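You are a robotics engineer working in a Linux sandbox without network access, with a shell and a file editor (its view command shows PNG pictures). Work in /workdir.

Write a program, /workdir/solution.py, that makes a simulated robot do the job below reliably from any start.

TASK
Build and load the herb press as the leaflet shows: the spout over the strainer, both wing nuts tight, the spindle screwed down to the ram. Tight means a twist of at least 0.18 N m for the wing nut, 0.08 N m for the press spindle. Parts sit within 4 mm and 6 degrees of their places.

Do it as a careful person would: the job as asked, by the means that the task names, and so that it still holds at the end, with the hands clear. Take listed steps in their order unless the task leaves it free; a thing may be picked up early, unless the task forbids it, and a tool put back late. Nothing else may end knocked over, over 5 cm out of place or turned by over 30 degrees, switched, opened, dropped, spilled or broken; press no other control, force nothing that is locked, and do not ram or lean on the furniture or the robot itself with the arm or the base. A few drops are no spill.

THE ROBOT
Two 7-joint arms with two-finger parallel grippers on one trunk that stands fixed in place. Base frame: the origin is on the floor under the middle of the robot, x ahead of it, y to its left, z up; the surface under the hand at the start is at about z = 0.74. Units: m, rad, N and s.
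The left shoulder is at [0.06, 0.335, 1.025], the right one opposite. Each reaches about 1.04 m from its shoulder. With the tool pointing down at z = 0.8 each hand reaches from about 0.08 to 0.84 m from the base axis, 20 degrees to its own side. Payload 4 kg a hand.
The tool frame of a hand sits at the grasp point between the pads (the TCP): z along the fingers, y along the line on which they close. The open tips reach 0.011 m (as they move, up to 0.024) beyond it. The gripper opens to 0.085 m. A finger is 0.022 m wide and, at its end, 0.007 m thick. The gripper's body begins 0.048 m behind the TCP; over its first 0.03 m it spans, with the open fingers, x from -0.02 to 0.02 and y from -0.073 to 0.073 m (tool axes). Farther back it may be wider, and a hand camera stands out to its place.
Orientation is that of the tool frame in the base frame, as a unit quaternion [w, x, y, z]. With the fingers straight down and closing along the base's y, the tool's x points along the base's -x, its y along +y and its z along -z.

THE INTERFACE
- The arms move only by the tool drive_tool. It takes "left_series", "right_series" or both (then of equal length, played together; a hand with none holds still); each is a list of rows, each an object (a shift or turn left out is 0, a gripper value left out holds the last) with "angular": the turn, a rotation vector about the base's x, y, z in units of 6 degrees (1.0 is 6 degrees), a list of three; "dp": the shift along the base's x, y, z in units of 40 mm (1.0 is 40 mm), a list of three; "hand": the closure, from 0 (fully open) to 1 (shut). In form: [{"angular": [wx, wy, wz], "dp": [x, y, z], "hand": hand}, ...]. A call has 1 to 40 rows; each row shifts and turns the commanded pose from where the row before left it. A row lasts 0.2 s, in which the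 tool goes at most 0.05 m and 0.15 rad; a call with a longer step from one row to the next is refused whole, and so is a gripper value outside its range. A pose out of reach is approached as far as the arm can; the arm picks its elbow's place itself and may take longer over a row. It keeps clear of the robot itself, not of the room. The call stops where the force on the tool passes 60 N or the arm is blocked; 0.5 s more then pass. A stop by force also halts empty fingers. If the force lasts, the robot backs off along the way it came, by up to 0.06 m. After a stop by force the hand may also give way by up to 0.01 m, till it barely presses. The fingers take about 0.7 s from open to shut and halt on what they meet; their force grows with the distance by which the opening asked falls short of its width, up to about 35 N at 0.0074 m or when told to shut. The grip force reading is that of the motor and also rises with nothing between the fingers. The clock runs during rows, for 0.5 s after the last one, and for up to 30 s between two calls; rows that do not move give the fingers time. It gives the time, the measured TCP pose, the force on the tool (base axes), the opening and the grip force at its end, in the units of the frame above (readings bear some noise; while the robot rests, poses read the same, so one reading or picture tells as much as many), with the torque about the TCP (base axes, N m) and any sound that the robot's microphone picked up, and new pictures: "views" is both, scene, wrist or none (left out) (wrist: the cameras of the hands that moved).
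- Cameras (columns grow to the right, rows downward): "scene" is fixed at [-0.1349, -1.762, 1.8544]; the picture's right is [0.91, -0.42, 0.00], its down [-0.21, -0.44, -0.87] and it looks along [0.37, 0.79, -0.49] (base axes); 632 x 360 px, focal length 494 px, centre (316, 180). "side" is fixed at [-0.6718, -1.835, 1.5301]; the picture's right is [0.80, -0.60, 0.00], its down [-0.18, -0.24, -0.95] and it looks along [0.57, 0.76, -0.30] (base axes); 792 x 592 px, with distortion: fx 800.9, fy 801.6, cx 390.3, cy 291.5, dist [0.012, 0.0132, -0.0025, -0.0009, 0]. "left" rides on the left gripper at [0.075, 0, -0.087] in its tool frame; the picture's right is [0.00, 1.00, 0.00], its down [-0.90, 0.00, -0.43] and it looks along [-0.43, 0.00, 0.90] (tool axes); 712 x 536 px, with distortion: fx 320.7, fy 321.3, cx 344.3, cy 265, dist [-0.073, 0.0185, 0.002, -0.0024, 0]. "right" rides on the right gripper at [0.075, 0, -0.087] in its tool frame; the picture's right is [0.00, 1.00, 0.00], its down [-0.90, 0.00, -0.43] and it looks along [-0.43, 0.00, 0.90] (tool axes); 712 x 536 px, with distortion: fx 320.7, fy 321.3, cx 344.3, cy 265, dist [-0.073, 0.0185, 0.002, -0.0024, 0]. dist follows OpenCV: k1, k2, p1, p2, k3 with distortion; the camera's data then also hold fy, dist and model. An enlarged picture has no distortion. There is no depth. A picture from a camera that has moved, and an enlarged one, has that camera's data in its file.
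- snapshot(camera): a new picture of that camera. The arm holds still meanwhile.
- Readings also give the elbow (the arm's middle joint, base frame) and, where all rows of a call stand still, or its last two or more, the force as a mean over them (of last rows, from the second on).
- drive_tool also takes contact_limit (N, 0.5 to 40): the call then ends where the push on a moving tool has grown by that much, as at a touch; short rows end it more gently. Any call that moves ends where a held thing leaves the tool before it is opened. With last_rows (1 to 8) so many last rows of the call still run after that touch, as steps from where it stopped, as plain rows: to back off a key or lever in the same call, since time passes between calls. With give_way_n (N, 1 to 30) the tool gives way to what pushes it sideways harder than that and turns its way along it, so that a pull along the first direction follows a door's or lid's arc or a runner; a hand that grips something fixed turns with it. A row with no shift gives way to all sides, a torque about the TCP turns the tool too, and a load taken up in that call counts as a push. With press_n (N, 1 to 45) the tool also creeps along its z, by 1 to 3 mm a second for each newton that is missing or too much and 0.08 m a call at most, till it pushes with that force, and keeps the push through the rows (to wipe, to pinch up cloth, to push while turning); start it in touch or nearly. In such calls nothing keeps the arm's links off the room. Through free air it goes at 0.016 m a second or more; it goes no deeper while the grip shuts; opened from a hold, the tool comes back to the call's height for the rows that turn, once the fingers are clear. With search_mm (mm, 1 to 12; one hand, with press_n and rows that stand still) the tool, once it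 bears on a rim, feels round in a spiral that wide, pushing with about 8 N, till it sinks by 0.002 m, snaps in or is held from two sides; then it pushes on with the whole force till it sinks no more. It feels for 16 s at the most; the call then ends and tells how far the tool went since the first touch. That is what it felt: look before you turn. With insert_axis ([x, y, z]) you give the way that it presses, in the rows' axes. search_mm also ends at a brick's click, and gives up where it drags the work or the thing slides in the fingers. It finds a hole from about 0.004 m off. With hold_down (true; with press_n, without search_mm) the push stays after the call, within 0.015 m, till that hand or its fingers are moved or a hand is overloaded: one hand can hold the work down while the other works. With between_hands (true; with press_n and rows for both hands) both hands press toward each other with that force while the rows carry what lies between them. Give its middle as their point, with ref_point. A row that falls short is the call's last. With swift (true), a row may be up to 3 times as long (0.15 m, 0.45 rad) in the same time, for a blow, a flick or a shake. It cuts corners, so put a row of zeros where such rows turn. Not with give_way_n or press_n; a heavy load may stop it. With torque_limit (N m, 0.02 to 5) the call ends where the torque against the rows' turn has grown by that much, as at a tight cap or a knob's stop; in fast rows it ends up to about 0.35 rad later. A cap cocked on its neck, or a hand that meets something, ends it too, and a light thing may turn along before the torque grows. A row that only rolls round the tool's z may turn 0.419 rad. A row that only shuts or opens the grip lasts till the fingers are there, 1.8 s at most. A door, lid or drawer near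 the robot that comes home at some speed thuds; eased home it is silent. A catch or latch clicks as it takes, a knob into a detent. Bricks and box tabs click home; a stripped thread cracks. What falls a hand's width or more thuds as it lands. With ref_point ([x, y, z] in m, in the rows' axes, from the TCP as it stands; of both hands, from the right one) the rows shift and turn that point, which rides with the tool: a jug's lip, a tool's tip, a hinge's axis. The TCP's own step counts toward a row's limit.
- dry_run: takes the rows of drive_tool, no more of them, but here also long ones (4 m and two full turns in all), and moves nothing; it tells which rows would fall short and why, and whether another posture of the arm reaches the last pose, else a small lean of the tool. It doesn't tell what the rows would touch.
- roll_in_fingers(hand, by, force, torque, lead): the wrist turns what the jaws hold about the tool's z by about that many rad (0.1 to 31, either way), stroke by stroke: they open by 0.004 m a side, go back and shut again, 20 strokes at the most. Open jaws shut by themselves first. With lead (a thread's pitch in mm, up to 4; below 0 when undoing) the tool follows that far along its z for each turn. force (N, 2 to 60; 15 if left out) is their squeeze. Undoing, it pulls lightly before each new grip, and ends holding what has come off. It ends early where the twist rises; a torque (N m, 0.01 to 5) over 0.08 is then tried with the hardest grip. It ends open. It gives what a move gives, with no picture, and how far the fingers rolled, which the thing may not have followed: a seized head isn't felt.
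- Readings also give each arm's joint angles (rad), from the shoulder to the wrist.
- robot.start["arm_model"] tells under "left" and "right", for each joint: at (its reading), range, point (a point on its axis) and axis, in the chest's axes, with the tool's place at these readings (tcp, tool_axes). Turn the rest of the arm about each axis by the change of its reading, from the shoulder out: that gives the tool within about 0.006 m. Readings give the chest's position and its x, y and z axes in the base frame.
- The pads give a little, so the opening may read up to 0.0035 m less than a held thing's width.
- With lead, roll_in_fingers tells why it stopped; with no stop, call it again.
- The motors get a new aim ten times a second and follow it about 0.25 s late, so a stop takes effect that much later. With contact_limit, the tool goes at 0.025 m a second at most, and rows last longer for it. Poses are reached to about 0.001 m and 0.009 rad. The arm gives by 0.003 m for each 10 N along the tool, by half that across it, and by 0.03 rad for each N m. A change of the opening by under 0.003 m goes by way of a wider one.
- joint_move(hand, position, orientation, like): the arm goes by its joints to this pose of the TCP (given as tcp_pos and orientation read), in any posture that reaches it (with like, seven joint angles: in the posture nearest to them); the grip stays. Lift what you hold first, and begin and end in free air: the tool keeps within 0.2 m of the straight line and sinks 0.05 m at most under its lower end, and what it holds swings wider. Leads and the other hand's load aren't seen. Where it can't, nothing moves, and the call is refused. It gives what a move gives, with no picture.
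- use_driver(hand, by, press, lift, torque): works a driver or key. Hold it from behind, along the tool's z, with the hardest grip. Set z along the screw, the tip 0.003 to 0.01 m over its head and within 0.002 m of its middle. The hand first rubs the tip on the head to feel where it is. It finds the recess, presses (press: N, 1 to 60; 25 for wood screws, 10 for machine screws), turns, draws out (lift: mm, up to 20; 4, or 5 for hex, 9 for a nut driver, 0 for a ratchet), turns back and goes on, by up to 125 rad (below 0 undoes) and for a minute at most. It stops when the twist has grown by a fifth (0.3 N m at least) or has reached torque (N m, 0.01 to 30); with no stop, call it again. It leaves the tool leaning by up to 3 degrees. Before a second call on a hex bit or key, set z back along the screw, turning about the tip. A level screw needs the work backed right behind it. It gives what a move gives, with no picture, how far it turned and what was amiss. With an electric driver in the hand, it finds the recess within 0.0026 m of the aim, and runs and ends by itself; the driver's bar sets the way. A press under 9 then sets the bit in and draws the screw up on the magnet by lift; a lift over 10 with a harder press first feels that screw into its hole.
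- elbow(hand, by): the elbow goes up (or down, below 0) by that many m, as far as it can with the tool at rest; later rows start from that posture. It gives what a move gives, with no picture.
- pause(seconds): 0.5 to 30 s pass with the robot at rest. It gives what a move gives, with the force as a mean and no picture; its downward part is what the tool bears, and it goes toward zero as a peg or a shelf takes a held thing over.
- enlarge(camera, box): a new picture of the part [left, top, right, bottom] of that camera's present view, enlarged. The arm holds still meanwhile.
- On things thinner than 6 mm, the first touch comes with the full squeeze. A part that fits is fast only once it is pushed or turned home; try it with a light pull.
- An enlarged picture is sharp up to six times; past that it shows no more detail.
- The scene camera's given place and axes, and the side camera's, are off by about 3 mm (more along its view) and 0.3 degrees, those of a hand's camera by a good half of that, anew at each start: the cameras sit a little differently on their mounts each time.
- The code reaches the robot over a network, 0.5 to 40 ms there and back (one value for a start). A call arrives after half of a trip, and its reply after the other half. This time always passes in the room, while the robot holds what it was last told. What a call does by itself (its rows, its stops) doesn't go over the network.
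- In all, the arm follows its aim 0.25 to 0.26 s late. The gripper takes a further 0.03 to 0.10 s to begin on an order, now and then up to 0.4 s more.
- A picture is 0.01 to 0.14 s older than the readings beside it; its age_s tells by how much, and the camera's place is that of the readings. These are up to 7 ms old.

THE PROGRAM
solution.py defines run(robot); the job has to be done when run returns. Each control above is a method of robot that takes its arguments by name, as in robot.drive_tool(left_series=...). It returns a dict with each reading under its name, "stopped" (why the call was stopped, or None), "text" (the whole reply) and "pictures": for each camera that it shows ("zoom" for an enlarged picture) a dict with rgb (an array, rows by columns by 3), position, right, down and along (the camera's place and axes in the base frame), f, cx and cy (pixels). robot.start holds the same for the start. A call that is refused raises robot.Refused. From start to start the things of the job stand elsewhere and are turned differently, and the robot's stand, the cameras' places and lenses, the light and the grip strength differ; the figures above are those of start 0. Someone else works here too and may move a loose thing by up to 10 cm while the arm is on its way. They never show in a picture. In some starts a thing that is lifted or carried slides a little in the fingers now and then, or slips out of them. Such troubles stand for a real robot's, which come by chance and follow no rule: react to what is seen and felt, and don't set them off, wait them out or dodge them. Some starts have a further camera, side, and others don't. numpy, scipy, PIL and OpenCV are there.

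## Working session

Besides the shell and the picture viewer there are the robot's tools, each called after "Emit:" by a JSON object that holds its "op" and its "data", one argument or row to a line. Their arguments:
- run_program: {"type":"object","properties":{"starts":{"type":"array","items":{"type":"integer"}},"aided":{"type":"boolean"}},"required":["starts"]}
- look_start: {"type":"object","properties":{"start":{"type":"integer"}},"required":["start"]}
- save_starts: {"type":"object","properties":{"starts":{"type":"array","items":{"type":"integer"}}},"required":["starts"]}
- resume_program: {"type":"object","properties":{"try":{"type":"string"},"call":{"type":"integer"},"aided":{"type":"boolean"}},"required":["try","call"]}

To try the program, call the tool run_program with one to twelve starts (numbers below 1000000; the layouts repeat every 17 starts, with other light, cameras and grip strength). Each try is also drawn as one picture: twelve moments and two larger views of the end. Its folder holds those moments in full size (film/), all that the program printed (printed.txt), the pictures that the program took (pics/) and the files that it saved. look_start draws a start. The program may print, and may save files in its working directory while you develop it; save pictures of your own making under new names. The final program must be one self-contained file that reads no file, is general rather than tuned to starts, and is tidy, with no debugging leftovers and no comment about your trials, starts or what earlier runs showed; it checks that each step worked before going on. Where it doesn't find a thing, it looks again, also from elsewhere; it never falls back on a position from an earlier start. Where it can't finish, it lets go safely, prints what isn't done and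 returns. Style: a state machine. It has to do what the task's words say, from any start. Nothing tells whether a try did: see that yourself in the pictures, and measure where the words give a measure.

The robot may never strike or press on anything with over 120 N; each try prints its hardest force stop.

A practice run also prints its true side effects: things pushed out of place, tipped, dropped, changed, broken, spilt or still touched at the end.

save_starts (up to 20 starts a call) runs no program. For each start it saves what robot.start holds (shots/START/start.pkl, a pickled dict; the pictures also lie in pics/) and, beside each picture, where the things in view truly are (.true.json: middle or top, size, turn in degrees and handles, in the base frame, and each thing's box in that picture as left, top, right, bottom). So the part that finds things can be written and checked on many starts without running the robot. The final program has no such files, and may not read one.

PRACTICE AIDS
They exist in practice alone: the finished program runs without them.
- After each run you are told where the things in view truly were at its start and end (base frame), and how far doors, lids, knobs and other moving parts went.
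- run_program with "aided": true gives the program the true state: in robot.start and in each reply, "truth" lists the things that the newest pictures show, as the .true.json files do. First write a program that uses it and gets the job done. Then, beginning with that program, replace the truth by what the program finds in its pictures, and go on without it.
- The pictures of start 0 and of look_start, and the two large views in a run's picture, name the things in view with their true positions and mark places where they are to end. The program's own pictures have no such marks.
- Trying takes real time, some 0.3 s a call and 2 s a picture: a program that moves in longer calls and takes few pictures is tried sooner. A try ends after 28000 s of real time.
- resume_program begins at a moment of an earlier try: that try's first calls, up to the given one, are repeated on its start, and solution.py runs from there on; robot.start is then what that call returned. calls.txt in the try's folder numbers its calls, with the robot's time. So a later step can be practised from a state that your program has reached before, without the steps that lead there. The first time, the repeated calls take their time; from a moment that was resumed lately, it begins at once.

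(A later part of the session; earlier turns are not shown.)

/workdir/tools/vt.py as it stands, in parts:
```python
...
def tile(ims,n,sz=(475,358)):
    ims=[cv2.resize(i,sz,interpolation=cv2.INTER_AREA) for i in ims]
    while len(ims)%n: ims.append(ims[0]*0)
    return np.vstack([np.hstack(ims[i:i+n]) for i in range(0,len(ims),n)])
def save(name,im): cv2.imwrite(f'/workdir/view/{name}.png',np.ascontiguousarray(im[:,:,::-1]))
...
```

Emit:
{"op": "run_program", "data": {
  "starts": [0,3,5,10]
}}

```text
start 0: the program ran to its end; ended at 9 s after 12 calls; force stops 0; side effects: none; picture: runs/011_start0/film.png
truly, at the start (base frame, m): press frame middle [0.586, -0.058, 0.833], turned -91.0 degrees; oil cup middle [0.436, 0.11, 0.755], turned 43.0 degrees; brass strainer middle [0.652, 0.179, 0.754], turned -75.0 degrees; drip pan middle [0.607, 0.312, 0.757], turned -75.0 degrees; drain disc middle [0.556, 0.105, 0.745], turned -118.0 degrees; herb bag middle [0.407, -0.028, 0.752], turned -29.0 degrees; stave basket middle [0.776, 0.021, 0.767], turned 66.0 degrees; press ram middle [0.729, -0.233, 0.761], turned -94.0 degrees; press beam middle [0.607, -0.364, 0.761], turned -88.0 degrees; brass collar middle [0.635, -0.418, 0.749], turned -167.0 degrees; brass collar middle [0.408, -0.118, 0.744], turned -99.0 degrees; wing nut middle [0.45, -0.194, 0.75], turned -126.0 degrees; wing nut middle [0.61, -0.227, 0.752], turned -58.0 degrees; press spindle middle [0.571, -0.551, 0.779], turned -100.0 degrees; teal parts tray middle [0.545, 0.275, 0.746], turned -90.0 degrees; cream parts tray middle [0.545, -0.365, 0.76], turned -90.0 degrees
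truly, at the end (base frame, m): press frame middle [0.586, -0.058, 0.833], turned -91.0 degrees; oil cup middle [0.436, 0.11, 0.755], turned 43.0 degrees; brass strainer middle [0.652, 0.179, 0.754], turned -75.0 degrees; drip pan middle [0.607, 0.312, 0.757], turned -75.0 degrees; drain disc middle [0.556, 0.105, 0.745], turned -118.0 degrees; herb bag middle [0.407, -0.028, 0.752], turned -29.0 degrees; stave basket middle [0.776, 0.021, 0.767], turned 66.0 degrees; press ram middle [0.729, -0.233, 0.761], turned -94.0 degrees; press beam middle [0.607, -0.364, 0.761], turned -88.0 degrees; brass collar middle [0.635, -0.418, 0.749], turned -167.0 degrees; brass collar middle [0.408, -0.118, 0.744], turned -99.0 degrees; wing nut middle [0.45, -0.194, 0.75], turned -126.0 degrees; wing nut middle [0.61, -0.227, 0.752], turned -58.0 degrees; press spindle middle [0.571, -0.551, 0.779], turned -100.0 degrees; cream parts tray middle [0.545, -0.365, 0.76], turned -90.0 degrees; green face cloth middle [0.73, -0.575, 0.771]
None [-0.    -0.001  0.   ] [0.    0.001 0.   ] [-0.054, 0.257, -0.74, 1.489, 0.175, 1.463, 2.452] [-1.307, 0.588, -1.677, 1.574, 0.585, 1.627, 2.787]
None [ 0.     0.001 -0.001] [-0.001 -0.001  0.001] [-1.304, 0.368, -1.372, 1.574, 0.363, 1.496, 3.058] [-0.36, 0.466, -1.351, 1.484, 0.454, 1.552, 2.166]
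None [-0.001 -0.     0.001] [-0.    -0.002 -0.001] [-0.7, 0.737, -1.182, 1.03, 0.724, 1.569, 2.915] [-0.063, 0.759, -1.098, 0.934, 0.792, 1.621, 2.405]
None [ 0.    -0.001  0.   ] [ 0.001  0.001 -0.001] [-0.049, 0.75, -1.063, 0.925, 0.764, 1.616, 2.414] [-0.709, 0.761, -1.236, 1.031, 0.766, 1.581, 2.889]
real 12.709593057632446

start 3: the program ran to its end; ended at 9 s after 12 calls; force stops 0; side effects: none; picture: runs/011_start3/film.png
truly, at the start (base frame, m): press frame middle [0.638, -0.112, 0.833], turned 112.0 degrees; oil cup middle [0.441, 0.214, 0.76], turned 131.0 degrees; brass strainer middle [0.416, 0.036, 0.749], turned 149.0 degrees; drip pan middle [0.625, 0.273, 0.757], turned -118.0 degrees; drain disc middle [0.521, 0.145, 0.75], turned -81.0 degrees; herb bag middle [0.481, 0.303, 0.757], turned 35.0 degrees; stave basket middle [0.733, -0.383, 0.767], turned 6.0 degrees; press ram middle [0.635, -0.381, 0.766], turned -119.0 degrees; press beam middle [0.514, -0.603, 0.757], turned -42.0 degrees; brass collar middle [0.387, -0.149, 0.744], turned 75.0 degrees; brass collar middle [0.456, -0.073, 0.744], turned 9.0 degrees; wing nut middle [0.394, -0.46, 0.756], turned -3.0 degrees; wing nut middle [0.47, -0.352, 0.755], turned 92.0 degrees; press spindle middle [0.444, -0.248, 0.779], turned -133.0 degrees; teal parts tray middle [0.544, 0.224, 0.746], turned -90.0 degrees; cream parts tray middle [0.522, -0.433, 0.76], turned -88.0 degrees
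truly, at the end (base frame, m): press frame middle [0.638, -0.112, 0.833], turned 112.0 degrees; oil cup middle [0.441, 0.214, 0.76], turned 131.0 degrees; brass strainer middle [0.416, 0.036, 0.749], turned 149.0 degrees; drip pan middle [0.625, 0.273, 0.757], turned -118.0 degrees; drain disc middle [0.521, 0.145, 0.75], turned -81.0 degrees; herb bag middle [0.481, 0.303, 0.757], turned 35.0 degrees; stave basket middle [0.733, -0.383, 0.767], turned 6.0 degrees; press ram middle [0.635, -0.381, 0.766], turned -119.0 degrees; press beam middle [0.514, -0.603, 0.757], turned -42.0 degrees; brass collar middle [0.387, -0.149, 0.744], turned 75.0 degrees; brass collar middle [0.456, -0.073, 0.744], turned 9.0 degrees; wing nut middle [0.394, -0.46, 0.756], turned -3.0 degrees; wing nut middle [0.47, -0.352, 0.755], turned 92.0 degrees; press spindle middle [0.444, -0.248, 0.779], turned -133.0 degrees; cream parts tray middle [0.522, -0.433, 0.76], turned -88.0 degrees; teal parts tray middle [0.544, 0.224, 0.746], turned -90.0 degrees
None [-0. -0.  0.] [ 0.    -0.001 -0.001] [0.035, 0.234, -0.609, 1.494, 0.134, 1.454, 2.494] [0.735, 0.201, 1.29, 1.63, -0.195, 1.456, -2.567]
None [-0.001 -0.     0.   ] [0.    0.    0.001] [-1.307, 0.363, -1.375, 1.574, 0.356, 1.499, 3.061] [1.492, 0.567, 1.672, 1.532, -0.565, 1.662, -3.0]
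None [ 0.  0. -0.] [-0.    -0.001 -0.001] [-0.705, 0.735, -1.178, 1.038, 0.719, 1.557, 2.908] [0.874, 0.817, 1.419, 0.984, -0.881, 1.693, -2.99]
None [-0.     0.     0.001] [0.    0.    0.001] [-0.049, 0.745, -1.056, 0.927, 0.761, 1.614, 2.421] [0.36, 0.731, 1.344, 1.093, -0.848, 1.646, -2.433]
real 12.523599863052368

start 5: the program ran to its end; ended at 10 s after 12 calls; force stops 0; side effects: none; picture: runs/011_start5/film.png
truly, at the start (base frame, m): press frame middle [0.577, 0.033, 0.833], turned 80.0 degrees; oil cup middle [0.594, 0.254, 0.76], turned 43.0 degrees; brass strainer middle [0.823, 0.029, 0.749], turned 20.0 degrees; drip pan middle [0.66, 0.381, 0.757], turned 78.0 degrees; drain disc middle [0.541, 0.363, 0.75], turned -86.0 degrees; herb bag middle [0.762, 0.139, 0.752], turned -5.0 degrees; stave basket middle [0.754, -0.148, 0.767], turned 118.0 degrees; press ram middle [0.493, -0.146, 0.761], turned -169.0 degrees; press beam middle [0.615, -0.472, 0.758], turned 132.0 degrees; brass collar middle [0.668, -0.122, 0.744], turned -54.0 degrees; brass collar middle [0.565, -0.277, 0.749], turned -47.0 degrees; wing nut middle [0.785, -0.03, 0.75], turned 5.0 degrees; wing nut middle [0.565, -0.137, 0.75], turned -116.0 degrees; press spindle middle [0.839, -0.209, 0.779], turned 91.0 degrees; cream parts tray middle [0.645, -0.315, 0.76], turned -90.0 degrees; teal parts tray middle [0.64, 0.315, 0.746], turned -86.0 degrees
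truly, at the end (base frame, m): press frame middle [0.577, 0.033, 0.833], turned 80.0 degrees; oil cup middle [0.594, 0.254, 0.76], turned 43.0 degrees; brass strainer middle [0.823, 0.029, 0.749], turned 20.0 degrees; drip pan middle [0.66, 0.381, 0.757], turned 78.0 degrees; drain disc middle [0.541, 0.363, 0.75], turned -86.0 degrees; herb bag middle [0.762, 0.139, 0.752], turned -5.0 degrees; stave basket middle [0.754, -0.148, 0.767], turned 118.0 degrees; press ram middle [0.493, -0.146, 0.761], turned -169.0 degrees; press beam middle [0.615, -0.472, 0.758], turned 132.0 degrees; brass collar middle [0.668, -0.122, 0.744], turned -54.0 degrees; brass collar middle [0.565, -0.277, 0.749], turned -47.0 degrees; wing nut middle [0.785, -0.03, 0.75], turned 5.0 degrees; wing nut middle [0.565, -0.137, 0.75], turned -116.0 degrees; press spindle middle [0.839, -0.209, 0.779], turned 91.0 degrees; cream parts tray middle [0.645, -0.315, 0.76], turned -90.0 degrees; green face cloth middle [0.829, -0.525, 0.771]
None [ 0.001 -0.001  0.   ] [0.001 0.    0.   ] [0.108, 0.222, -0.508, 1.494, 0.108, 1.452, 2.524] [-1.295, 0.363, -1.361, 1.569, 0.356, 1.497, 3.063]
None [0.001 0.002 0.001] [-0.002  0.001 -0.001] [-1.304, 0.37, -1.375, 1.567, 0.363, 1.504, 3.06] [-0.326, 0.41, -1.246, 1.491, 0.387, 1.518, 2.229]
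None [ 0.001  0.002 -0.001] [0.001 0.    0.001] [-0.7, 0.74, -1.178, 1.028, 0.721, 1.566, 2.913] [-0.035, 0.735, -1.012, 0.92, 0.731, 1.606, 2.435]
None [-0.005 -0.004  0.   ] [ 0.001 -0.002 -0.   ] [-0.051, 0.744, -1.075, 0.946, 0.771, 1.611, 2.4] [-0.689, 0.716, -1.115, 1.03, 0.672, 1.541, 2.943]
real 13.396178722381592

start 10: the program ran to its end; ended at 9 s after 12 calls; force stops 0; side effects: none; picture: runs/011_start10/film.png
truly, at the start (base frame, m): press frame middle [0.527, -0.027, 0.833], turned -155.0 degrees; oil cup middle [0.427, 0.168, 0.76], turned -49.0 degrees; brass strainer middle [0.315, 0.115, 0.751], turned -97.0 degrees; drip pan middle [0.538, 0.311, 0.757], turned 66.0 degrees; drain disc middle [0.327, 0.343, 0.75], turned 145.0 degrees; herb bag middle [0.698, 0.17, 0.752], turned 142.0 degrees; stave basket middle [0.353, -0.336, 0.772], turned -127.0 degrees; press ram middle [0.459, -0.519, 0.761], turned -46.0 degrees; press beam middle [0.459, -0.296, 0.76], turned -94.0 degrees; brass collar middle [0.319, -0.145, 0.744], turned 79.0 degrees; brass collar middle [0.294, -0.186, 0.744], turned 95.0 degrees; wing nut middle [0.529, -0.191, 0.75], turned 152.0 degrees; wing nut middle [0.617, -0.343, 0.75], turned 144.0 degrees; press spindle middle [0.621, -0.412, 0.779], turned -86.0 degrees; cream parts tray middle [0.445, -0.365, 0.76], turned -90.0 degrees; teal parts tray middle [0.445, 0.255, 0.746], turned -90.0 degrees
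truly, at the end (base frame, m): press frame middle [0.527, -0.027, 0.833], turned -155.0 degrees; oil cup middle [0.427, 0.168, 0.76], turned -49.0 degrees; brass strainer middle [0.315, 0.115, 0.751], turned -97.0 degrees; drip pan middle [0.538, 0.311, 0.757], turned 66.0 degrees; drain disc middle [0.327, 0.343, 0.75], turned 145.0 degrees; herb bag middle [0.698, 0.17, 0.752], turned 142.0 degrees; stave basket middle [0.353, -0.336, 0.772], turned -127.0 degrees; press ram middle [0.459, -0.519, 0.761], turned -46.0 degrees; press beam middle [0.459, -0.296, 0.76], turned -94.0 degrees; brass collar middle [0.319, -0.145, 0.744], turned 79.0 degrees; brass collar middle [0.294, -0.186, 0.744], turned 95.0 degrees; wing nut middle [0.529, -0.191, 0.75], turned 152.0 degrees; wing nut middle [0.617, -0.343, 0.75], turned 144.0 degrees; press spindle middle [0.621, -0.412, 0.779], turned -86.0 degrees; green face cloth middle [0.63, -0.575, 0.771]; press leaflet middle [0.798, -0.219, 0.873], turned -95.0 degrees
None [-0.    -0.001 -0.001] [-0.001 -0.     0.   ] [0.044, 0.232, -0.597, 1.497, 0.131, 1.45, 2.496] [-1.311, 0.586, -1.677, 1.574, 0.583, 1.627, 2.793]
None [ 0.002 -0.001  0.   ] [0. 0. 0.] [-1.278, 0.367, -1.354, 1.566, 0.363, 1.506, 3.054] [-0.354, 0.466, -1.346, 1.482, 0.456, 1.55, 2.166]
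None [-0.003  0.002 -0.001] [ 0.001 -0.003 -0.002] [-0.717, 0.728, -1.182, 1.052, 0.714, 1.548, 2.911] [-0.059, 0.763, -1.094, 0.929, 0.794, 1.627, 2.407]
None [0.    0.    0.002] [-0.001  0.003  0.   ] [-0.047, 0.745, -1.051, 0.925, 0.756, 1.613, 2.423] [-0.716, 0.752, -1.234, 1.042, 0.754, 1.571, 2.889]
real 12.823623418807983
```

```bash
cd /workdir; ls runs
```

```text
002_start0
003_start0
004_start14
005_start14
006_start14
007_start11
008_start11
009_start11
010_start11
011_start0
011_start10
011_start3
011_start5
```

```bash
cd /workdir && ls && ls src dev tools runs && cat src/10_geom.py src/20_shapes.py
```

```text
dev
pics
runs
shots
solution.py
src
start0
tools
view
dev:
calib14.pkl
mini.py
survey_run.py
t1.py
t2.py
t3.py
t4.py
t5.py

runs:
002_start0
003_start0
004_start14
005_start14
006_start14
007_start11
008_start11
009_start11
010_start11
011_start0
011_start10
011_start3
011_start5

src:
10_geom.py
20_shapes.py
40_view.py

tools:
truth.py
vt.py
import math
from dataclasses import dataclass, field
from functools import cached_property, lru_cache

import cv2
import numpy as np
from scipy.spatial.transform import Rotation

MM = 0.001
DEG = math.pi / 180
EX, EY, EZ = np.eye(3)
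TABLE = 0.74


# ---------------------------------------------------------------- geometry

def unit(v):
    v = np.asarray(v, float)
    return v / np.maximum(np.linalg.norm(v, axis=-1, keepdims=True), 1e-12)


def rot(vector):
    return Rotation.from_rotvec(vector).as_matrix()


def rotvec(matrix):
    return Rotation.from_matrix(matrix).as_rotvec()


def wrap(angle):
    return (angle + math.pi) % (2 * math.pi) - math.pi


def angle_between(a, b):
    return math.acos(np.clip(unit(a) @ unit(b), -1, 1))


def swing(a, b):
    """The shortest rotation that takes direction a to direction b."""
    axis = np.cross(a, b)
    if np.linalg.norm(axis) < 1e-9:
        axis = np.cross(a, EX if abs(a[0]) < 0.9 else EY)
    return rot(unit(axis) * angle_between(a, b))


class Pose:
    """A place p and a rotation matrix R."""

    def __init__(self, p=(0, 0, 0), R=None):
        self.p = np.array(p, float)
        self.R = np.eye(3) if R is None else np.array(R, float)

    def __matmul__(self, other):
        return Pose(self.p + self.R @ other.p, self.R @ other.R)

    def __call__(self, points):
        return np.asarray(points) @ self.R.T + self.p

    def local(self, points):
        return (np.asarray(points) - self.p) @ self.R

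    def inverse(self):
        return Pose(-self.p @ self.R, self.R.T)

    def shifted(self, shift):
        return Pose(self.p + shift, self.R)

    def turned(self, vector, about=None):
        about = self.p if about is None else about
        turn = rot(vector)
        return Pose(about + turn @ (self.p - about), turn @ self.R)

    @property
    def axis(self):
        return self.R[:, 2]

    @property
    def yaw(self):
        """The heading of the y axis, counted from the base's y."""
        return math.atan2(-self.R[0, 1], self.R[1, 1])


def flat(p, yaw=0.0):
    return Pose(p, rot(EZ * yaw))


# ---------------------------------------------------------------- shapes

class Shape:
    """Solids, sharp edges and coloured patches of a thing. They are given in mm and kept in m."""

    def __init__(self, step=2.0):
        self.step = step
        self.tubes, self.boxes, self.sides = [], [], []
        self.edge_points, self.edge_tangents = np.zeros((0, 3)), np.zeros((0, 3))
        self.patch_points, self.patch_colours = np.zeros((0, 3)), []

    def tube(self, outer, inner, z0, z1, x=0, y=0):
        self.tubes.append(np.array([outer, inner, z0, z1, x, y]) * MM)
        return self

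    def box(self, x0, x1, y0, y1, z0, z1):
        self.boxes.append(np.array([[x0, y0, z0], [x1, y1, z1]]) * MM)
        return self

    def edges(self, points, tangents):
        self.edge_points = np.vstack([self.edge_points, points * MM])
        self.edge_tangents = np.vstack([self.edge_tangents, unit(tangents)])
        return self

    def around(self, r, start=0, end=360):
        count = max(6, int(max(24, 2 * math.pi * r / self.step) * (end - start) / 360))
        a = (start + (np.arange(count) + 0.5) / count * (end - start)) * DEG
        return np.c_[np.cos(a), np.sin(a), 0 * a]

    def along(self, p, q):
        p, q = np.array(p, float), np.array(q, float)
        count = max(3, int(np.linalg.norm(q - p) / self.step))
        return p + (np.arange(count)[:, None] + 0.5) / count * (q - p)

    def circle(self, r, z, x=0, y=0, start=0, end=360):
        u = self.around(r, start, end)
        return self.edges(r * u + [x, y, z], np.cross(EZ, u))

    def line(self, *corners):
        for p, q in zip(corners, corners[1:]):
            points = self.along(p, q)
            self.edges(points, np.tile(np.subtract(q, p), (len(points), 1)))
        return self

    def side(self, r, z0, z1, x=0, y=0):
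        """A cylinder's wall, whose outline depends on where it is seen from."""
        self.sides.append((r * MM, self.along([x, y, z0], [x, y, z1]) * MM))
        return self

    def patch(self, colour, points):
        self.patch_points = np.vstack([self.patch_points, points * MM])
        self.patch_colours += [colour] * len(points)
        return self

    def ring(self, colour, r, z, x=0, y=0):
        return self.patch(colour, r * self.around(r / 2) + [x, y, z])

    def stripe(self, colour, p, q):
        return self.patch(colour, self.along(p, q)[::2])

    def distance(self, points):
        """Signed distance of points, in the shape's own frame, from its solids."""
        x, y, z = np.moveaxis(points, -1, 0)
        best = np.full(x.shape, np.inf)
        for outer, inner, z0, z1, cx, cy in self.tubes:
            r = np.hypot(x - cx, y - cy)
            a = np.maximum(r - outer, inner - r) if inner else r - outer
            b = np.maximum(z0 - z, z - z1)
            best = np.minimum(best, np.where((a > 0) & (b > 0), np.hypot(a, b), np.maximum(a, b)))
        for low, high in self.boxes:
            a, b, c = (np.maximum(low[i] - v, v - high[i]) for i, v in enumerate((x, y, z)))
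            outside = np.sqrt(np.maximum(a, 0) ** 2 + np.maximum(b, 0) ** 2 + np.maximum(c, 0) ** 2)
            best = np.minimum(best, np.where(outside > 0, outside, np.maximum(a, np.maximum(b, c))))
        return best

    def outline(self, eye):
        """Points and tangents of all the edges, as seen from a point in the shape's frame."""
        points, tangents = [self.edge_points], [self.edge_tangents]
        for r, middles in self.sides:
            to_eye = (eye - middles[0]) * [1, 1, 0]
            cos = r / max(np.linalg.norm(to_eye), 1e-9)
            if cos < 0.6:
                u = unit(to_eye)
                for sign in (1, -1):
                    points.append(middles + r * (cos * u + sign * math.sqrt(1 - cos ** 2) * np.cross(EZ, u)))
                    tangents.append(np.tile(EZ, (len(middles), 1)))
        return np.vstack(points), np.vstack(tangents)

    @cached_property
    def bounds(self):
        corners = [[[x - r, y - r, z0], [x + r, y + r, z1]] for r, _, z0, z1, x, y in self.tubes]
        corners = np.vstack(corners + self.boxes)
        return np.array([corners.min(0), corners.max(0)])

    @cached_property
    def middle(self):
        return self.bounds.mean(0)

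    @cached_property
    def radius(self):
        return np.linalg.norm(self.bounds[1] - self.middle)

    def skin(self, step):
        """Points all over the solids' surfaces."""
        def span(a, b):
            return np.linspace(a, b, max(2, math.ceil((b - a) / step) + 1))
        points = []
        for outer, inner, z0, z1, x, y in self.tubes:
            for r in span(inner, outer):
                a = span(0, 2 * math.pi * max(r, 2 * step))[:-1] / max(r, 2 * step)
                for z in span(z0, z1) if r == outer else (z0, z1):
                    points.append(np.c_[x + r * np.cos(a), y + r * np.sin(a), z + 0 * a])
        for low, high in self.boxes:
            grid = np.stack(np.meshgrid(*map(span, low, high)), -1).reshape(-1, 3)
            points.append(grid[((grid == low) | (grid == high)).any(1)])
        return np.vstack(points)


def fingertip(gap):
    """How far the fingertips reach beyond the TCP at this opening: the fingers swing on links."""
    return math.sqrt(0.05715 ** 2 - (gap / 2 - 0.0058) ** 2) - 0.0328


def gripper_shape(gap):
    tip, half = fingertip(gap) / MM, gap / 2 / MM
    s = Shape().box(-20, 20, -28, 28, -100, -46).tube(40, 0, -300, -97)
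    s.box(-54, -27, -19, 19, -121, -77).box(62, 100, -16, 16, -118, -80).box(30, 82, -46, 46, -162, -138)
    for sign in (1, -1):
        for x, y0, y1, z0, z1 in (
                (11, half, half + 7, tip - 38, tip),
                (11, half + 7, half + 13.5, tip - 38, tip - 5.5),
                (16, half + 1, half + 22, tip - 52, tip - 35),
                (12, half + 18, half + 33, tip - 58, tip - 42),
                (19, half / 2 + 2, half / 2 + 24, tip - 70, tip - 50),
                (8, 40, 63 + half * 0.28, -95, tip - 58 - (42.5 - half) * 0.25)):
            s.box(-x, x, *sorted((sign * y0, sign * y1)), z0, z1)
    return s
```

```bash
cd /workdir && cat src/40_view.py && cat dev/mini.py && cat dev/survey_run.py && cat tools/vt.py tools/truth.py
```

```text
# ---------------------------------------------------------------- pictures

def hidden(points, eye, solids):
    """Which of the points are behind one of the solids, (shape, pose) each, as seen from eye."""
    lengths = np.geomspace(1.5 * MM, 0.3, 44)
    ways = unit(eye - points)
    out = np.zeros(len(points), bool)
    for shape, pose in solids:
        to_middle = pose(shape.middle) - points
        ahead = np.maximum((to_middle * ways).sum(1), 0)
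        near = np.linalg.norm(to_middle - ahead[:, None] * ways, axis=1) < shape.radius + 5 * MM
        near &= ~out
        if near.any():
            rays = points[near, None] + lengths[:, None] * ways[near, None]
            inside = shape.distance(pose.local(rays)) < np.minimum(0.03 * lengths, 2 * MM) - 0.5 * MM
            out[near] = (inside & (lengths < np.linalg.norm(eye - points[near], axis=1)[:, None] - 0.03)).any(1)
    return out


class View:
    """An enlarged picture from a hand's camera."""

    def __init__(self, picture, arm):
        self.arm, self.gap = arm, arm.gap
        self.rgb = picture["rgb"]
        self.f, self.centre = picture["f"], np.array([picture["cx"], picture["cy"]])
        axes = np.array([picture["right"], picture["down"], picture["along"]]).T
        self.nominal = Pose(picture["position"], Rotation.from_matrix(axes).as_matrix())
        self.tool = self.nominal @ arm.mount.inverse()
        self.tone = np.log(self.rgb.astype(np.float32) + 12)
        self.cache = {}

    @property
    def camera(self):
        return self.nominal @ self.arm.mount_error

    def project(self, points):
        local = self.camera.local(points)
        return self.f * local[..., :2] / np.maximum(local[..., 2:], 1e-3) + self.centre - 0.5

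    def inside(self, pixels):
        return ((pixels > 2) & (pixels < np.array(self.rgb.shape[1::-1]) - 3)).all(-1)

    def scale(self, point):
        """Pixels per metre at this point."""
        return self.f / max(self.camera.local(point)[2], 0.02)

    def sees(self, points, solids):
        shown = self.inside(self.project(points))
        if shown.any():
            own = (gripper_shape(self.gap), self.tool)
            shown[shown] = ~hidden(points[shown], self.camera.p, [own, *solids])
        return shown

    def edges(self, shape, pose, others=()):
        """The visible edge points of a shape, and the direction across each in which it is measured."""
        points, tangents = shape.outline(pose.local(self.camera.p))
        points, tangents = pose(points), tangents @ pose.R.T
        across = np.cross(unit(points - self.camera.p), tangents)
        keep = (np.linalg.norm(across, axis=1) > 0.3) & self.sees(points, [(shape, pose), *others])
        return points[keep], unit(across[keep])

    @staticmethod
    def lookup(image, pixels):
        pixels = pixels.astype(np.float32)
        rows = pixels.reshape(-1, pixels.shape[-2], 2)
        parts = [cv2.remap(image, rows[i:i + 30000], None, cv2.INTER_LINEAR, borderMode=cv2.BORDER_REPLICATE)
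                 for i in range(0, len(rows), 30000)]
        return np.concatenate(parts).reshape(pixels.shape[:-1] + image.shape[2:])

    def smooth(self, sigma):
        sigma = round(2 ** (round(2 * math.log2(max(sigma, 0.7))) / 2), 2)
        if sigma not in self.cache:
            self.cache[sigma] = cv2.GaussianBlur(self.tone, (0, 0), sigma)
        return sigma, self.cache[sigma]

    def find_edges(self, points, across, reach):
        """The offset of the best edge within reach of each point, and that edge's contrast."""
        scale = self.scale(points.mean(0))
        sigma, image = self.smooth(reach * scale / 8)
        reach = max(reach, 2.5 / scale)
        offsets = np.linspace(-1.2, 1.2, 33) * reach
        step = offsets[1] - offsets[0]
        profile = self.lookup(image, self.project(points[:, None] + offsets[:, None] * across[:, None]))
        slope = np.linalg.norm(profile[:, 2:] - profile[:, :-2], axis=2) / (2 * step * scale) * 2.5 * sigma
        middle = slope[:, 1:-1]
        peaks = (middle >= slope[:, :-2]) & (middle > slope[:, 2:])
        merit = np.where(peaks, middle * np.exp(-(offsets[2:-2] / reach) ** 2), 0)
        rows, best = np.arange(len(points)), merit.argmax(1)
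        a, b, c = (slope[rows, best + i] for i in range(3))
        shift = np.clip(0.5 * (c - a) / np.maximum(2 * b - a - c, 1e-6), -0.5, 0.5)
        return offsets[2:-2][best] + shift * step, np.where(merit[rows, best] > 0, b, 0)

    def edge_equations(self, shape, pose, others, reach):
        """Points, directions, offsets and weights that tie a shape's edges to this picture."""
        points, across = self.edges(shape, pose, others)
        if len(points) < 8:
            return None
        offsets, contrast = self.find_edges(points, across, reach)
        noise = math.hypot(0.25 * MM, 0.7 / self.scale(pose.p))
        spread = max(0.35 * reach, 0.7 * noise)
        weights = contrast ** 2 / (contrast ** 2 + 0.12 ** 2) / (1 + (offsets / spread) ** 2) ** 2
        return points, across, offsets, weights / (noise ** 2 * math.sqrt(len(points)))


def refine(shape, pose, views, others, spread, reaches=(2, 1.3, 0.8, 0.6, 0.5, 0.5), prior=None):
    """Fit a shape's pose to the edges in the views. spread: how far x, y, z and the three turns may be off prior."""
    prior = prior or pose
    stiffness = np.diag(1 / np.square(spread))
    for reach in reaches:
        drift = np.r_[prior.p - pose.p, rotvec(prior.R @ pose.R.T)]
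        normal, pull = stiffness.copy(), stiffness @ drift
        for view in views:
            found = view.edge_equations(shape, pose, others, reach * MM)
            if found:
                points, across, offsets, weights = found
                rows = np.c_[across, np.cross(points - pose.p, across)]
                normal += rows.T @ (rows * weights[:, None])
                pull += rows.T @ (offsets * weights)
        step = np.linalg.solve(normal, pull)
        pose = pose.turned(step[3:]).shifted(step[:3])
    return pose
import numpy as np, pickle, math
from scipy.spatial.transform import Rotation as Rot
R0=np.diag([-1.,1,-1])
CAM_P=np.array([0.075,0,-0.087])
def Rz(a): return Rot.from_rotvec([0,0,a]).as_matrix()
def Ry(a): return Rot.from_rotvec([0,a,0]).as_matrix()
def Rx(a): return Rot.from_rotvec([a,0,0]).as_matrix()
class Arm:
    def __init__(s,robot,hand):
        s.r=robot; s.h=hand; s.take(robot.start)
    def take(s,r):
        s.last=r
        s.p=np.array(r[s.h+'_tcp_pos']); q=r[s.h+'_orientation']
        s.R=Rot.from_quat([q[1],q[2],q[3],q[0]]).as_matrix()
        s.q=r[s.h+'_joint angles']; s.gap=r[s.h+'_finger_gap']; s.F=np.array(r[s.h+'_ft_force']); s.M=np.array(r[s.h+'_moment'])
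        return r
    def yaw(s):
        y=s.R[:,1]; return math.atan2(-y[0],y[1])
    def drive(s,rows,**k):
        return s.take(s.r.drive_tool(**{s.h+'_series':rows},**k))
    def go(s,p=None,R=None,step=0.04,turn=None,hand=None,**k):
        p=s.p if p is None else np.array(p,float); R=s.R if R is None else R
        w=Rot.from_matrix(R@s.R.T).as_rotvec() if turn is None else np.array([0,0,turn])
        d=p-s.p
        n=max(1,math.ceil(np.linalg.norm(d)/step),math.ceil(np.linalg.norm(w)/0.14))
        row={'dp':list(d/n/0.04),'angular':list(w/n/math.radians(6))}
        if hand is not None: row['hand']=hand
        while n>0:
            r=s.drive([row]*min(n,40),**k); n-=40
            if r['stopped']: print('STOP',r['stopped']); break
        return r
    def zoom(s,pt,rad):
        a=math.asin(0.43); 
        c=s.p+s.R@CAM_P; al=s.R@np.array([-math.sin(a),0,math.cos(a)]); rt=s.R[:,1]; dn=np.cross(al,rt)
        v=np.array(pt)-c; z=v@al; cam=s.r.start['pictures'][s.h]
        x,y=v@rt/z,v@dn/z; k=1+cam['dist'][0]*(x*x+y*y)
        u=cam['cx']+cam['f']*x*k; w=cam['cy']+cam['f']*y*k; h=max(45,cam['f']*rad/z)
        H,W=cam['rgb'].shape[:2]
        box=[int(max(0,u-h*W/H)),int(max(0,w-h)),int(min(W,u+h*W/H)),int(min(H,w+h))]
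        return s.r.enlarge(camera=s.h,box=box)['pictures']['zoom']
def brief(r):
    return '; '.join(l for l in r['text'].split('\n') if not any(k in l for k in('chest','elbow')))
def rodr(a,t):
    K=np.array([[0,-a[2],a[1]],[a[2],0,-a[0]],[-a[1],a[0],0]]); return np.eye(3)+math.sin(t)*K+(1-math.cos(t))*K@K
class Kin:
    def __init__(s,start,hand):
        m=start['arm_model'][hand]; C=np.array(start['chest axes']).T; c=np.array(start['chest position'])
        s.at=np.array(m['at']); s.lim=np.array(m['range']); s.pt=np.array(m['point'])@C.T+c
        s.ax=np.array(m['axis'])@C.T; s.ax/=np.linalg.norm(s.ax,axis=1)[:,None]
        s.tcp=C@np.array(m['tcp'])+c; s.Rt=C@np.array(m['tool_axes']).T; s.side=1 if hand=='left' else -1
    def fk(s,q):
        R=np.eye(3); t=np.zeros(3); P=[]; A=[]
        for i in range(7):
            P.append(R@s.pt[i]+t); A.append(R@s.ax[i])
            Q=rodr(s.ax[i],q[i]-s.at[i]); t=t+R@(s.pt[i]-Q@s.pt[i]); R=R@Q
        return R@s.tcp+t,R@s.Rt,np.array(P),np.array(A)
    def ik(s,p,R,q0=None):
        best=None
        for j7 in (2.5,0,-2.5):
            q=s.at.copy() if q0 is None else np.array(q0); q[6]=j7
            for it in range(80):
                t,Q,P,A=s.fk(q)
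                e=np.r_[p-t,0.3*Rot.from_matrix(R@Q.T).as_rotvec()]
                J=np.vstack([np.cross(A,t-P).T,0.3*A.T])
                Ji=J.T@np.linalg.inv(J@J.T+1e-4*np.eye(6))
                g=np.zeros(7); g[2]=s.at[2]-q[2]
                dq=Ji@e+(0.3*(np.eye(7)-Ji@J)@g if it<60 else 0)
                q=np.clip(q+dq/max(1,np.abs(dq).max()/0.4),s.lim[:,0]+0.03,s.lim[:,1]-0.03)
            err=np.linalg.norm(e)
            if best is None or err<best[0]-1e-4: best=(err,q)
        return best
def quat(R):
    x,y,z,w=Rot.from_matrix(R).as_quat(); return [float(w),float(x),float(y),float(z)]
def jmove(A,p,R):
    if not hasattr(A,'kin'): A.kin=Kin(A.r.start,A.h)
    e,q=A.kin.ik(np.array(p,float),R)
    try: return A.take(A.r.joint_move(hand=A.h,position=list(map(float,p)),orientation=quat(R),like=list(map(float,q))))
    except A.r.Refused as ex: print('REFUSED',p,e,ex)
def tip(g): return math.sqrt(0.05715**2-(g/2-0.0058)**2)-0.0328
def H(g): return min(1,max(0,1-g/0.085))
def down(y): return Rz(math.radians(y))@R0
def exact(A,p,R=None):
    R=A.R if R is None else R
    for i in range(3):
        A.go(p,R)
        if np.linalg.norm((A.p-p)[:2])<0.0005: break
def short(A):
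    r=A.last; extra=[l for l in r['text'].split('\n') if not l.startswith(('left','right','chest','time_s'))]
    return f"t={r['time_s']} p={A.p} gap={A.gap} gf={r[A.h+'_gripper_force']} F={A.F} M={A.M} {extra}"
def pick(A,xy,ztip,w,yaw,extra=0.012,squeeze=0.02):
    jmove(A,[xy[0],xy[1],0.98],down(yaw))
    z=ztip+tip(w)
    A.go([xy[0],xy[1],z+0.03],down(yaw),hand=H(w+extra))
    exact(A,np.array([xy[0],xy[1],z]),down(yaw))
    A.drive([{'hand':H(w-squeeze)}]); print(' grip',short(A))
    d=A.p-np.array([xy[0],xy[1],0])
    A.go([xy[0],xy[1],z+0.03]); A.go([xy[0],xy[1],1.0]); A.take(A.r.pause(seconds=1)); print(' lifted',short(A))
    return d[2]
def place(A,xy,z,w,yaw,hover=0.012,rel=True,force=6):
    jmove(A,[xy[0],xy[1],max(1.0,z+0.05)],down(yaw))
    A.go([xy[0],xy[1],z+hover],down(yaw))
    exact(A,np.array([xy[0],xy[1],z+hover]),down(yaw))
    A.r.snapshot(camera=A.h)
    A.drive([{'dp':[0,0,-0.05]}]*int((hover+0.006)/0.002),contact_limit=force)
    print(' down, above expected',round(A.p[2]-z,4),(A.p[:2]-xy).round(4),short(A))
    if rel: release(A,w)
def release(A,w):
    A.drive([{'hand':H(w+0.01)}]); A.go([A.p[0],A.p[1],1.0],views='wrist')
def run(robot):
    import time; t0=time.time()
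    L,Rr=Arm(robot,'left'),Arm(robot,'right')
    out=[]
    def both(pl,pr,R):
        rows={}; n=1
        for A,p in ((L,pl),(Rr,pr)):
            n=max(n,math.ceil(np.linalg.norm(p-A.p)/0.045),2)
        for A,p in ((L,pl),(Rr,pr)):
            w=Rot.from_matrix(R@A.R.T).as_rotvec()
            rows[A.h+'_series']=[{'dp':list((p-A.p)/n/0.04),'angular':list(w/n/math.radians(6))}]*n+[{},{}]
        r=robot.drive_tool(**rows); L.take(r); Rr.take(r)
        print(r['stopped'],(L.p-pl).round(3),(Rr.p-pr).round(3),L.q,Rr.q)
    for x,t,yl,yr in ((0.40,0,0.14,-0.44),(0.40,0,0.44,-0.14),(0.62,10,0.44,-0.14),(0.62,10,0.14,-0.44)):
        both(np.array([x,yl,1.09]),np.array([x,yr,1.09]),Ry(-math.radians(t))@R0)
        for A in (L,Rr):
            z=robot.enlarge(camera=A.h,box=[110,0,602,370])['pictures']['zoom']
            out.append((A.h,z,A.p.copy(),A.R.copy(),A.gap))
    pickle.dump(out,open('views.pkl','wb'))
    print('real',time.time()-t0)
import numpy as np, cv2
def tile(ims,n,sz=(475,358)):
    ims=[cv2.resize(i,sz,interpolation=cv2.INTER_AREA) for i in ims]
    while len(ims)%n: ims.append(ims[0]*0)
    return np.vstack([np.hstack(ims[i:i+n]) for i in range(0,len(ims),n)])
def save(name,im): cv2.imwrite(f'/workdir/view/{name}.png',np.ascontiguousarray(im[:,:,::-1]))
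def proj(c,P):
    v=np.asarray(P)-c['position']; z=v@c['along']; x=v@c['right']/z; y=v@c['down']/z
    if 'dist' in c:
        k1,k2,p1,p2,k3=c['dist']; r=x*x+y*y; k=1+r*(k1+r*(k2+r*k3))
        x,y=x*k+2*p1*x*y+p2*(r+2*x*x),y*k+p1*(r+2*y*y)+2*p2*x*y
    return np.stack([c['cx']+c['f']*x,c['cy']+c.get('fy',c['f'])*y],-1)
def rect(c,o,u,v,ur,vr,s=8,grid=5):
    a=np.arange(ur[0],ur[1],1/s); b=np.arange(vr[1],vr[0],-1/s)
    P=np.array(o)+a[None,:,None]*np.array(u)/1000+b[:,None,None]*np.array(v)/1000
    m=proj(c,P).astype(np.float32)
    im=cv2.remap(c['rgb'],m[...,0],m[...,1],cv2.INTER_LINEAR)
    im=(255*(im/255.)**0.7).astype(np.uint8)
    if grid:
        o2=im.copy()
        for g in range(int(np.ceil(ur[0]/grid))*grid,int(ur[1])+1,grid):
            x=int((g-ur[0])*s); cv2.line(o2,(x,0),(x,im.shape[0]),(0,0,255) if g%(2*grid) else (255,0,0),1)
        for g in range(int(np.ceil(vr[0]/grid))*grid,int(vr[1])+1,grid):
            y=int((vr[1]-g)*s); cv2.line(o2,(0,y),(im.shape[1],y),(0,0,255) if g%(2*grid) else (255,0,0),1)
        im=cv2.addWeighted(im,0.65,o2,0.35,0)
        for g in range(int(np.ceil(ur[0]/grid/2))*grid*2,int(ur[1])+1,grid*2): cv2.putText(im,str(g),(int((g-ur[0])*s)+2,12),0,0.4,(255,0,0),1)
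        for g in range(int(np.ceil(vr[0]/grid/2))*grid*2,int(vr[1])+1,grid*2): cv2.putText(im,str(g),(2,int((vr[1]-g)*s)-2),0,0.4,(255,0,0),1)
    return im
def side(c,o,ur,vr,**k):
    d=np.array(o)-c['position']; d[2]=0; d/=np.linalg.norm(d)
    return rect(c,o,[d[1],-d[0],0],[0,0,1],ur,vr,**k)
def hcat(ims):
    h=max(i.shape[0] for i in ims); return np.hstack([np.pad(i,((0,h-i.shape[0]),(0,4),(0,0))) for i in ims])
def vcat(ims):
    w=max(i.shape[1] for i in ims); return np.vstack([np.pad(i,((0,4),(0,w-i.shape[1]),(0,0))) for i in ims])
import json,glob,sys
def truth(s, d='shots'):
    out=[]
    for c in ['right','left','scene','side']:
        try: t=json.load(open(f'/workdir/{d}/{s}/pics/000_{c}.true.json'))
        except FileNotFoundError: continue
        for th in t['things']:
            if not any(o['name']==th['name'] and o.get('centre')==th.get('centre') for o in out): out.append(th)
    return out
if __name__=='__main__':
    import pickle
    for s in map(int,sys.argv[1:]):
        st=pickle.load(open(f'/workdir/shots/{s}/start.pkl','rb'))
        print('---',s, st['left_tcp_pos'], st['right_tcp_pos'], st['chest position'], st['chest axes'][0], list(st['pictures']))
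        for th in truth(s):
            print('  %-17s'%th['name'],th.get('centre'),th.get('yaw'),th.get('tilt'),th.get('foot_top_z'), {k:v for k,v in th.items() if k not in ('name','centre','size','yaw','tilt','foot_top_z','box')} or '')
```

```bash
cd /workdir && python3 - <<'E'
import pickle,sys
sys.path.insert(0,'tools')
from vt import *
V=pickle.load(open('runs/011_start0/views.pkl','rb'))
print([ (v[0],v[2].round(2),v[1]['rgb'].shape,v[1]['f']) for v in V])
save('s0',tile([v[1]['rgb'] for v in V],4,(475,358)))
E
python3 tools/truth.py 0; ls view | head -80
```

```text
[('left', array([0.4 , 0.14, 1.09]), (539, 712, 3), 430.8), ('right', array([ 0.4 , -0.44,  1.09]), (539, 712, 3), 430.8), ('left', array([0.4 , 0.44, 1.09]), (539, 712, 3), 430.8), ('right', array([ 0.4 , -0.14,  1.09]), (539, 712, 3), 430.8), ('left', array([0.62, 0.44, 1.09]), (539, 712, 3), 430.8), ('right', array([ 0.62, -0.14,  1.09]), (539, 712, 3), 430.8), ('left', array([0.62, 0.14, 1.09]), (539, 712, 3), 430.8), ('right', array([ 0.62, -0.44,  1.09]), (539, 712, 3), 430.8)]
--- 0 [0.513, 0.1791, 1.0414] [0.4747, -0.265, 1.0701] [0.0001, 0.0001, 1.0248] [1.0, 0.0004, 0.0] ['scene', 'right', 'left', 'side']
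  press frame       [0.586, -0.058, 0.833] -91.0 0 [0.74, 0.926] 
  oil cup           [0.436, 0.11, 0.755] 43.0 0 [0.74, 0.77] 
  brass strainer    [0.652, 0.179, 0.754] -75.0 0 [0.745, 0.763] 
  drip pan          [0.607, 0.312, 0.757] -75.0 0 [0.745, 0.769] 
  drain disc        [0.556, 0.105, 0.745] -118.0 0 [0.74, 0.751] 
  herb bag          [0.407, -0.028, 0.752] -29.0 0 [0.74, 0.765] 
  stave basket      [0.776, 0.021, 0.767] 66.0 0 [0.74, 0.795] 
  press ram         [0.729, -0.233, 0.761] -94.0 0 [0.74, 0.782] 
  press beam        [0.607, -0.364, 0.761] -88.0 20 [0.743, 0.778] 
  brass collar      [0.635, -0.418, 0.749] -167.0 0 [0.745, 0.754] 
  brass collar      [0.408, -0.118, 0.744] -99.0 0 [0.74, 0.749] 
  wing nut          [0.45, -0.194, 0.75] -126.0 0 [0.74, 0.761] 
  wing nut          [0.61, -0.227, 0.752] -58.0 14 [0.736, 0.768] 
  press spindle     [0.571, -0.551, 0.779] -100.0 0 [0.74, 0.818] 
  teal parts tray   [0.545, 0.275, 0.746] -90.0 0 [0.74, 0.752] 
  cream parts tray  [0.545, -0.365, 0.76] -90.0 0 [0.74, 0.78] 
a.png
b.png
leaf_row0.png
leaf_row1.png
leaf_row2.png
s0.png
starts_0.png
starts_1.png
starts_2.png
starts_3.png
starts_4.png
starts_5.png
```

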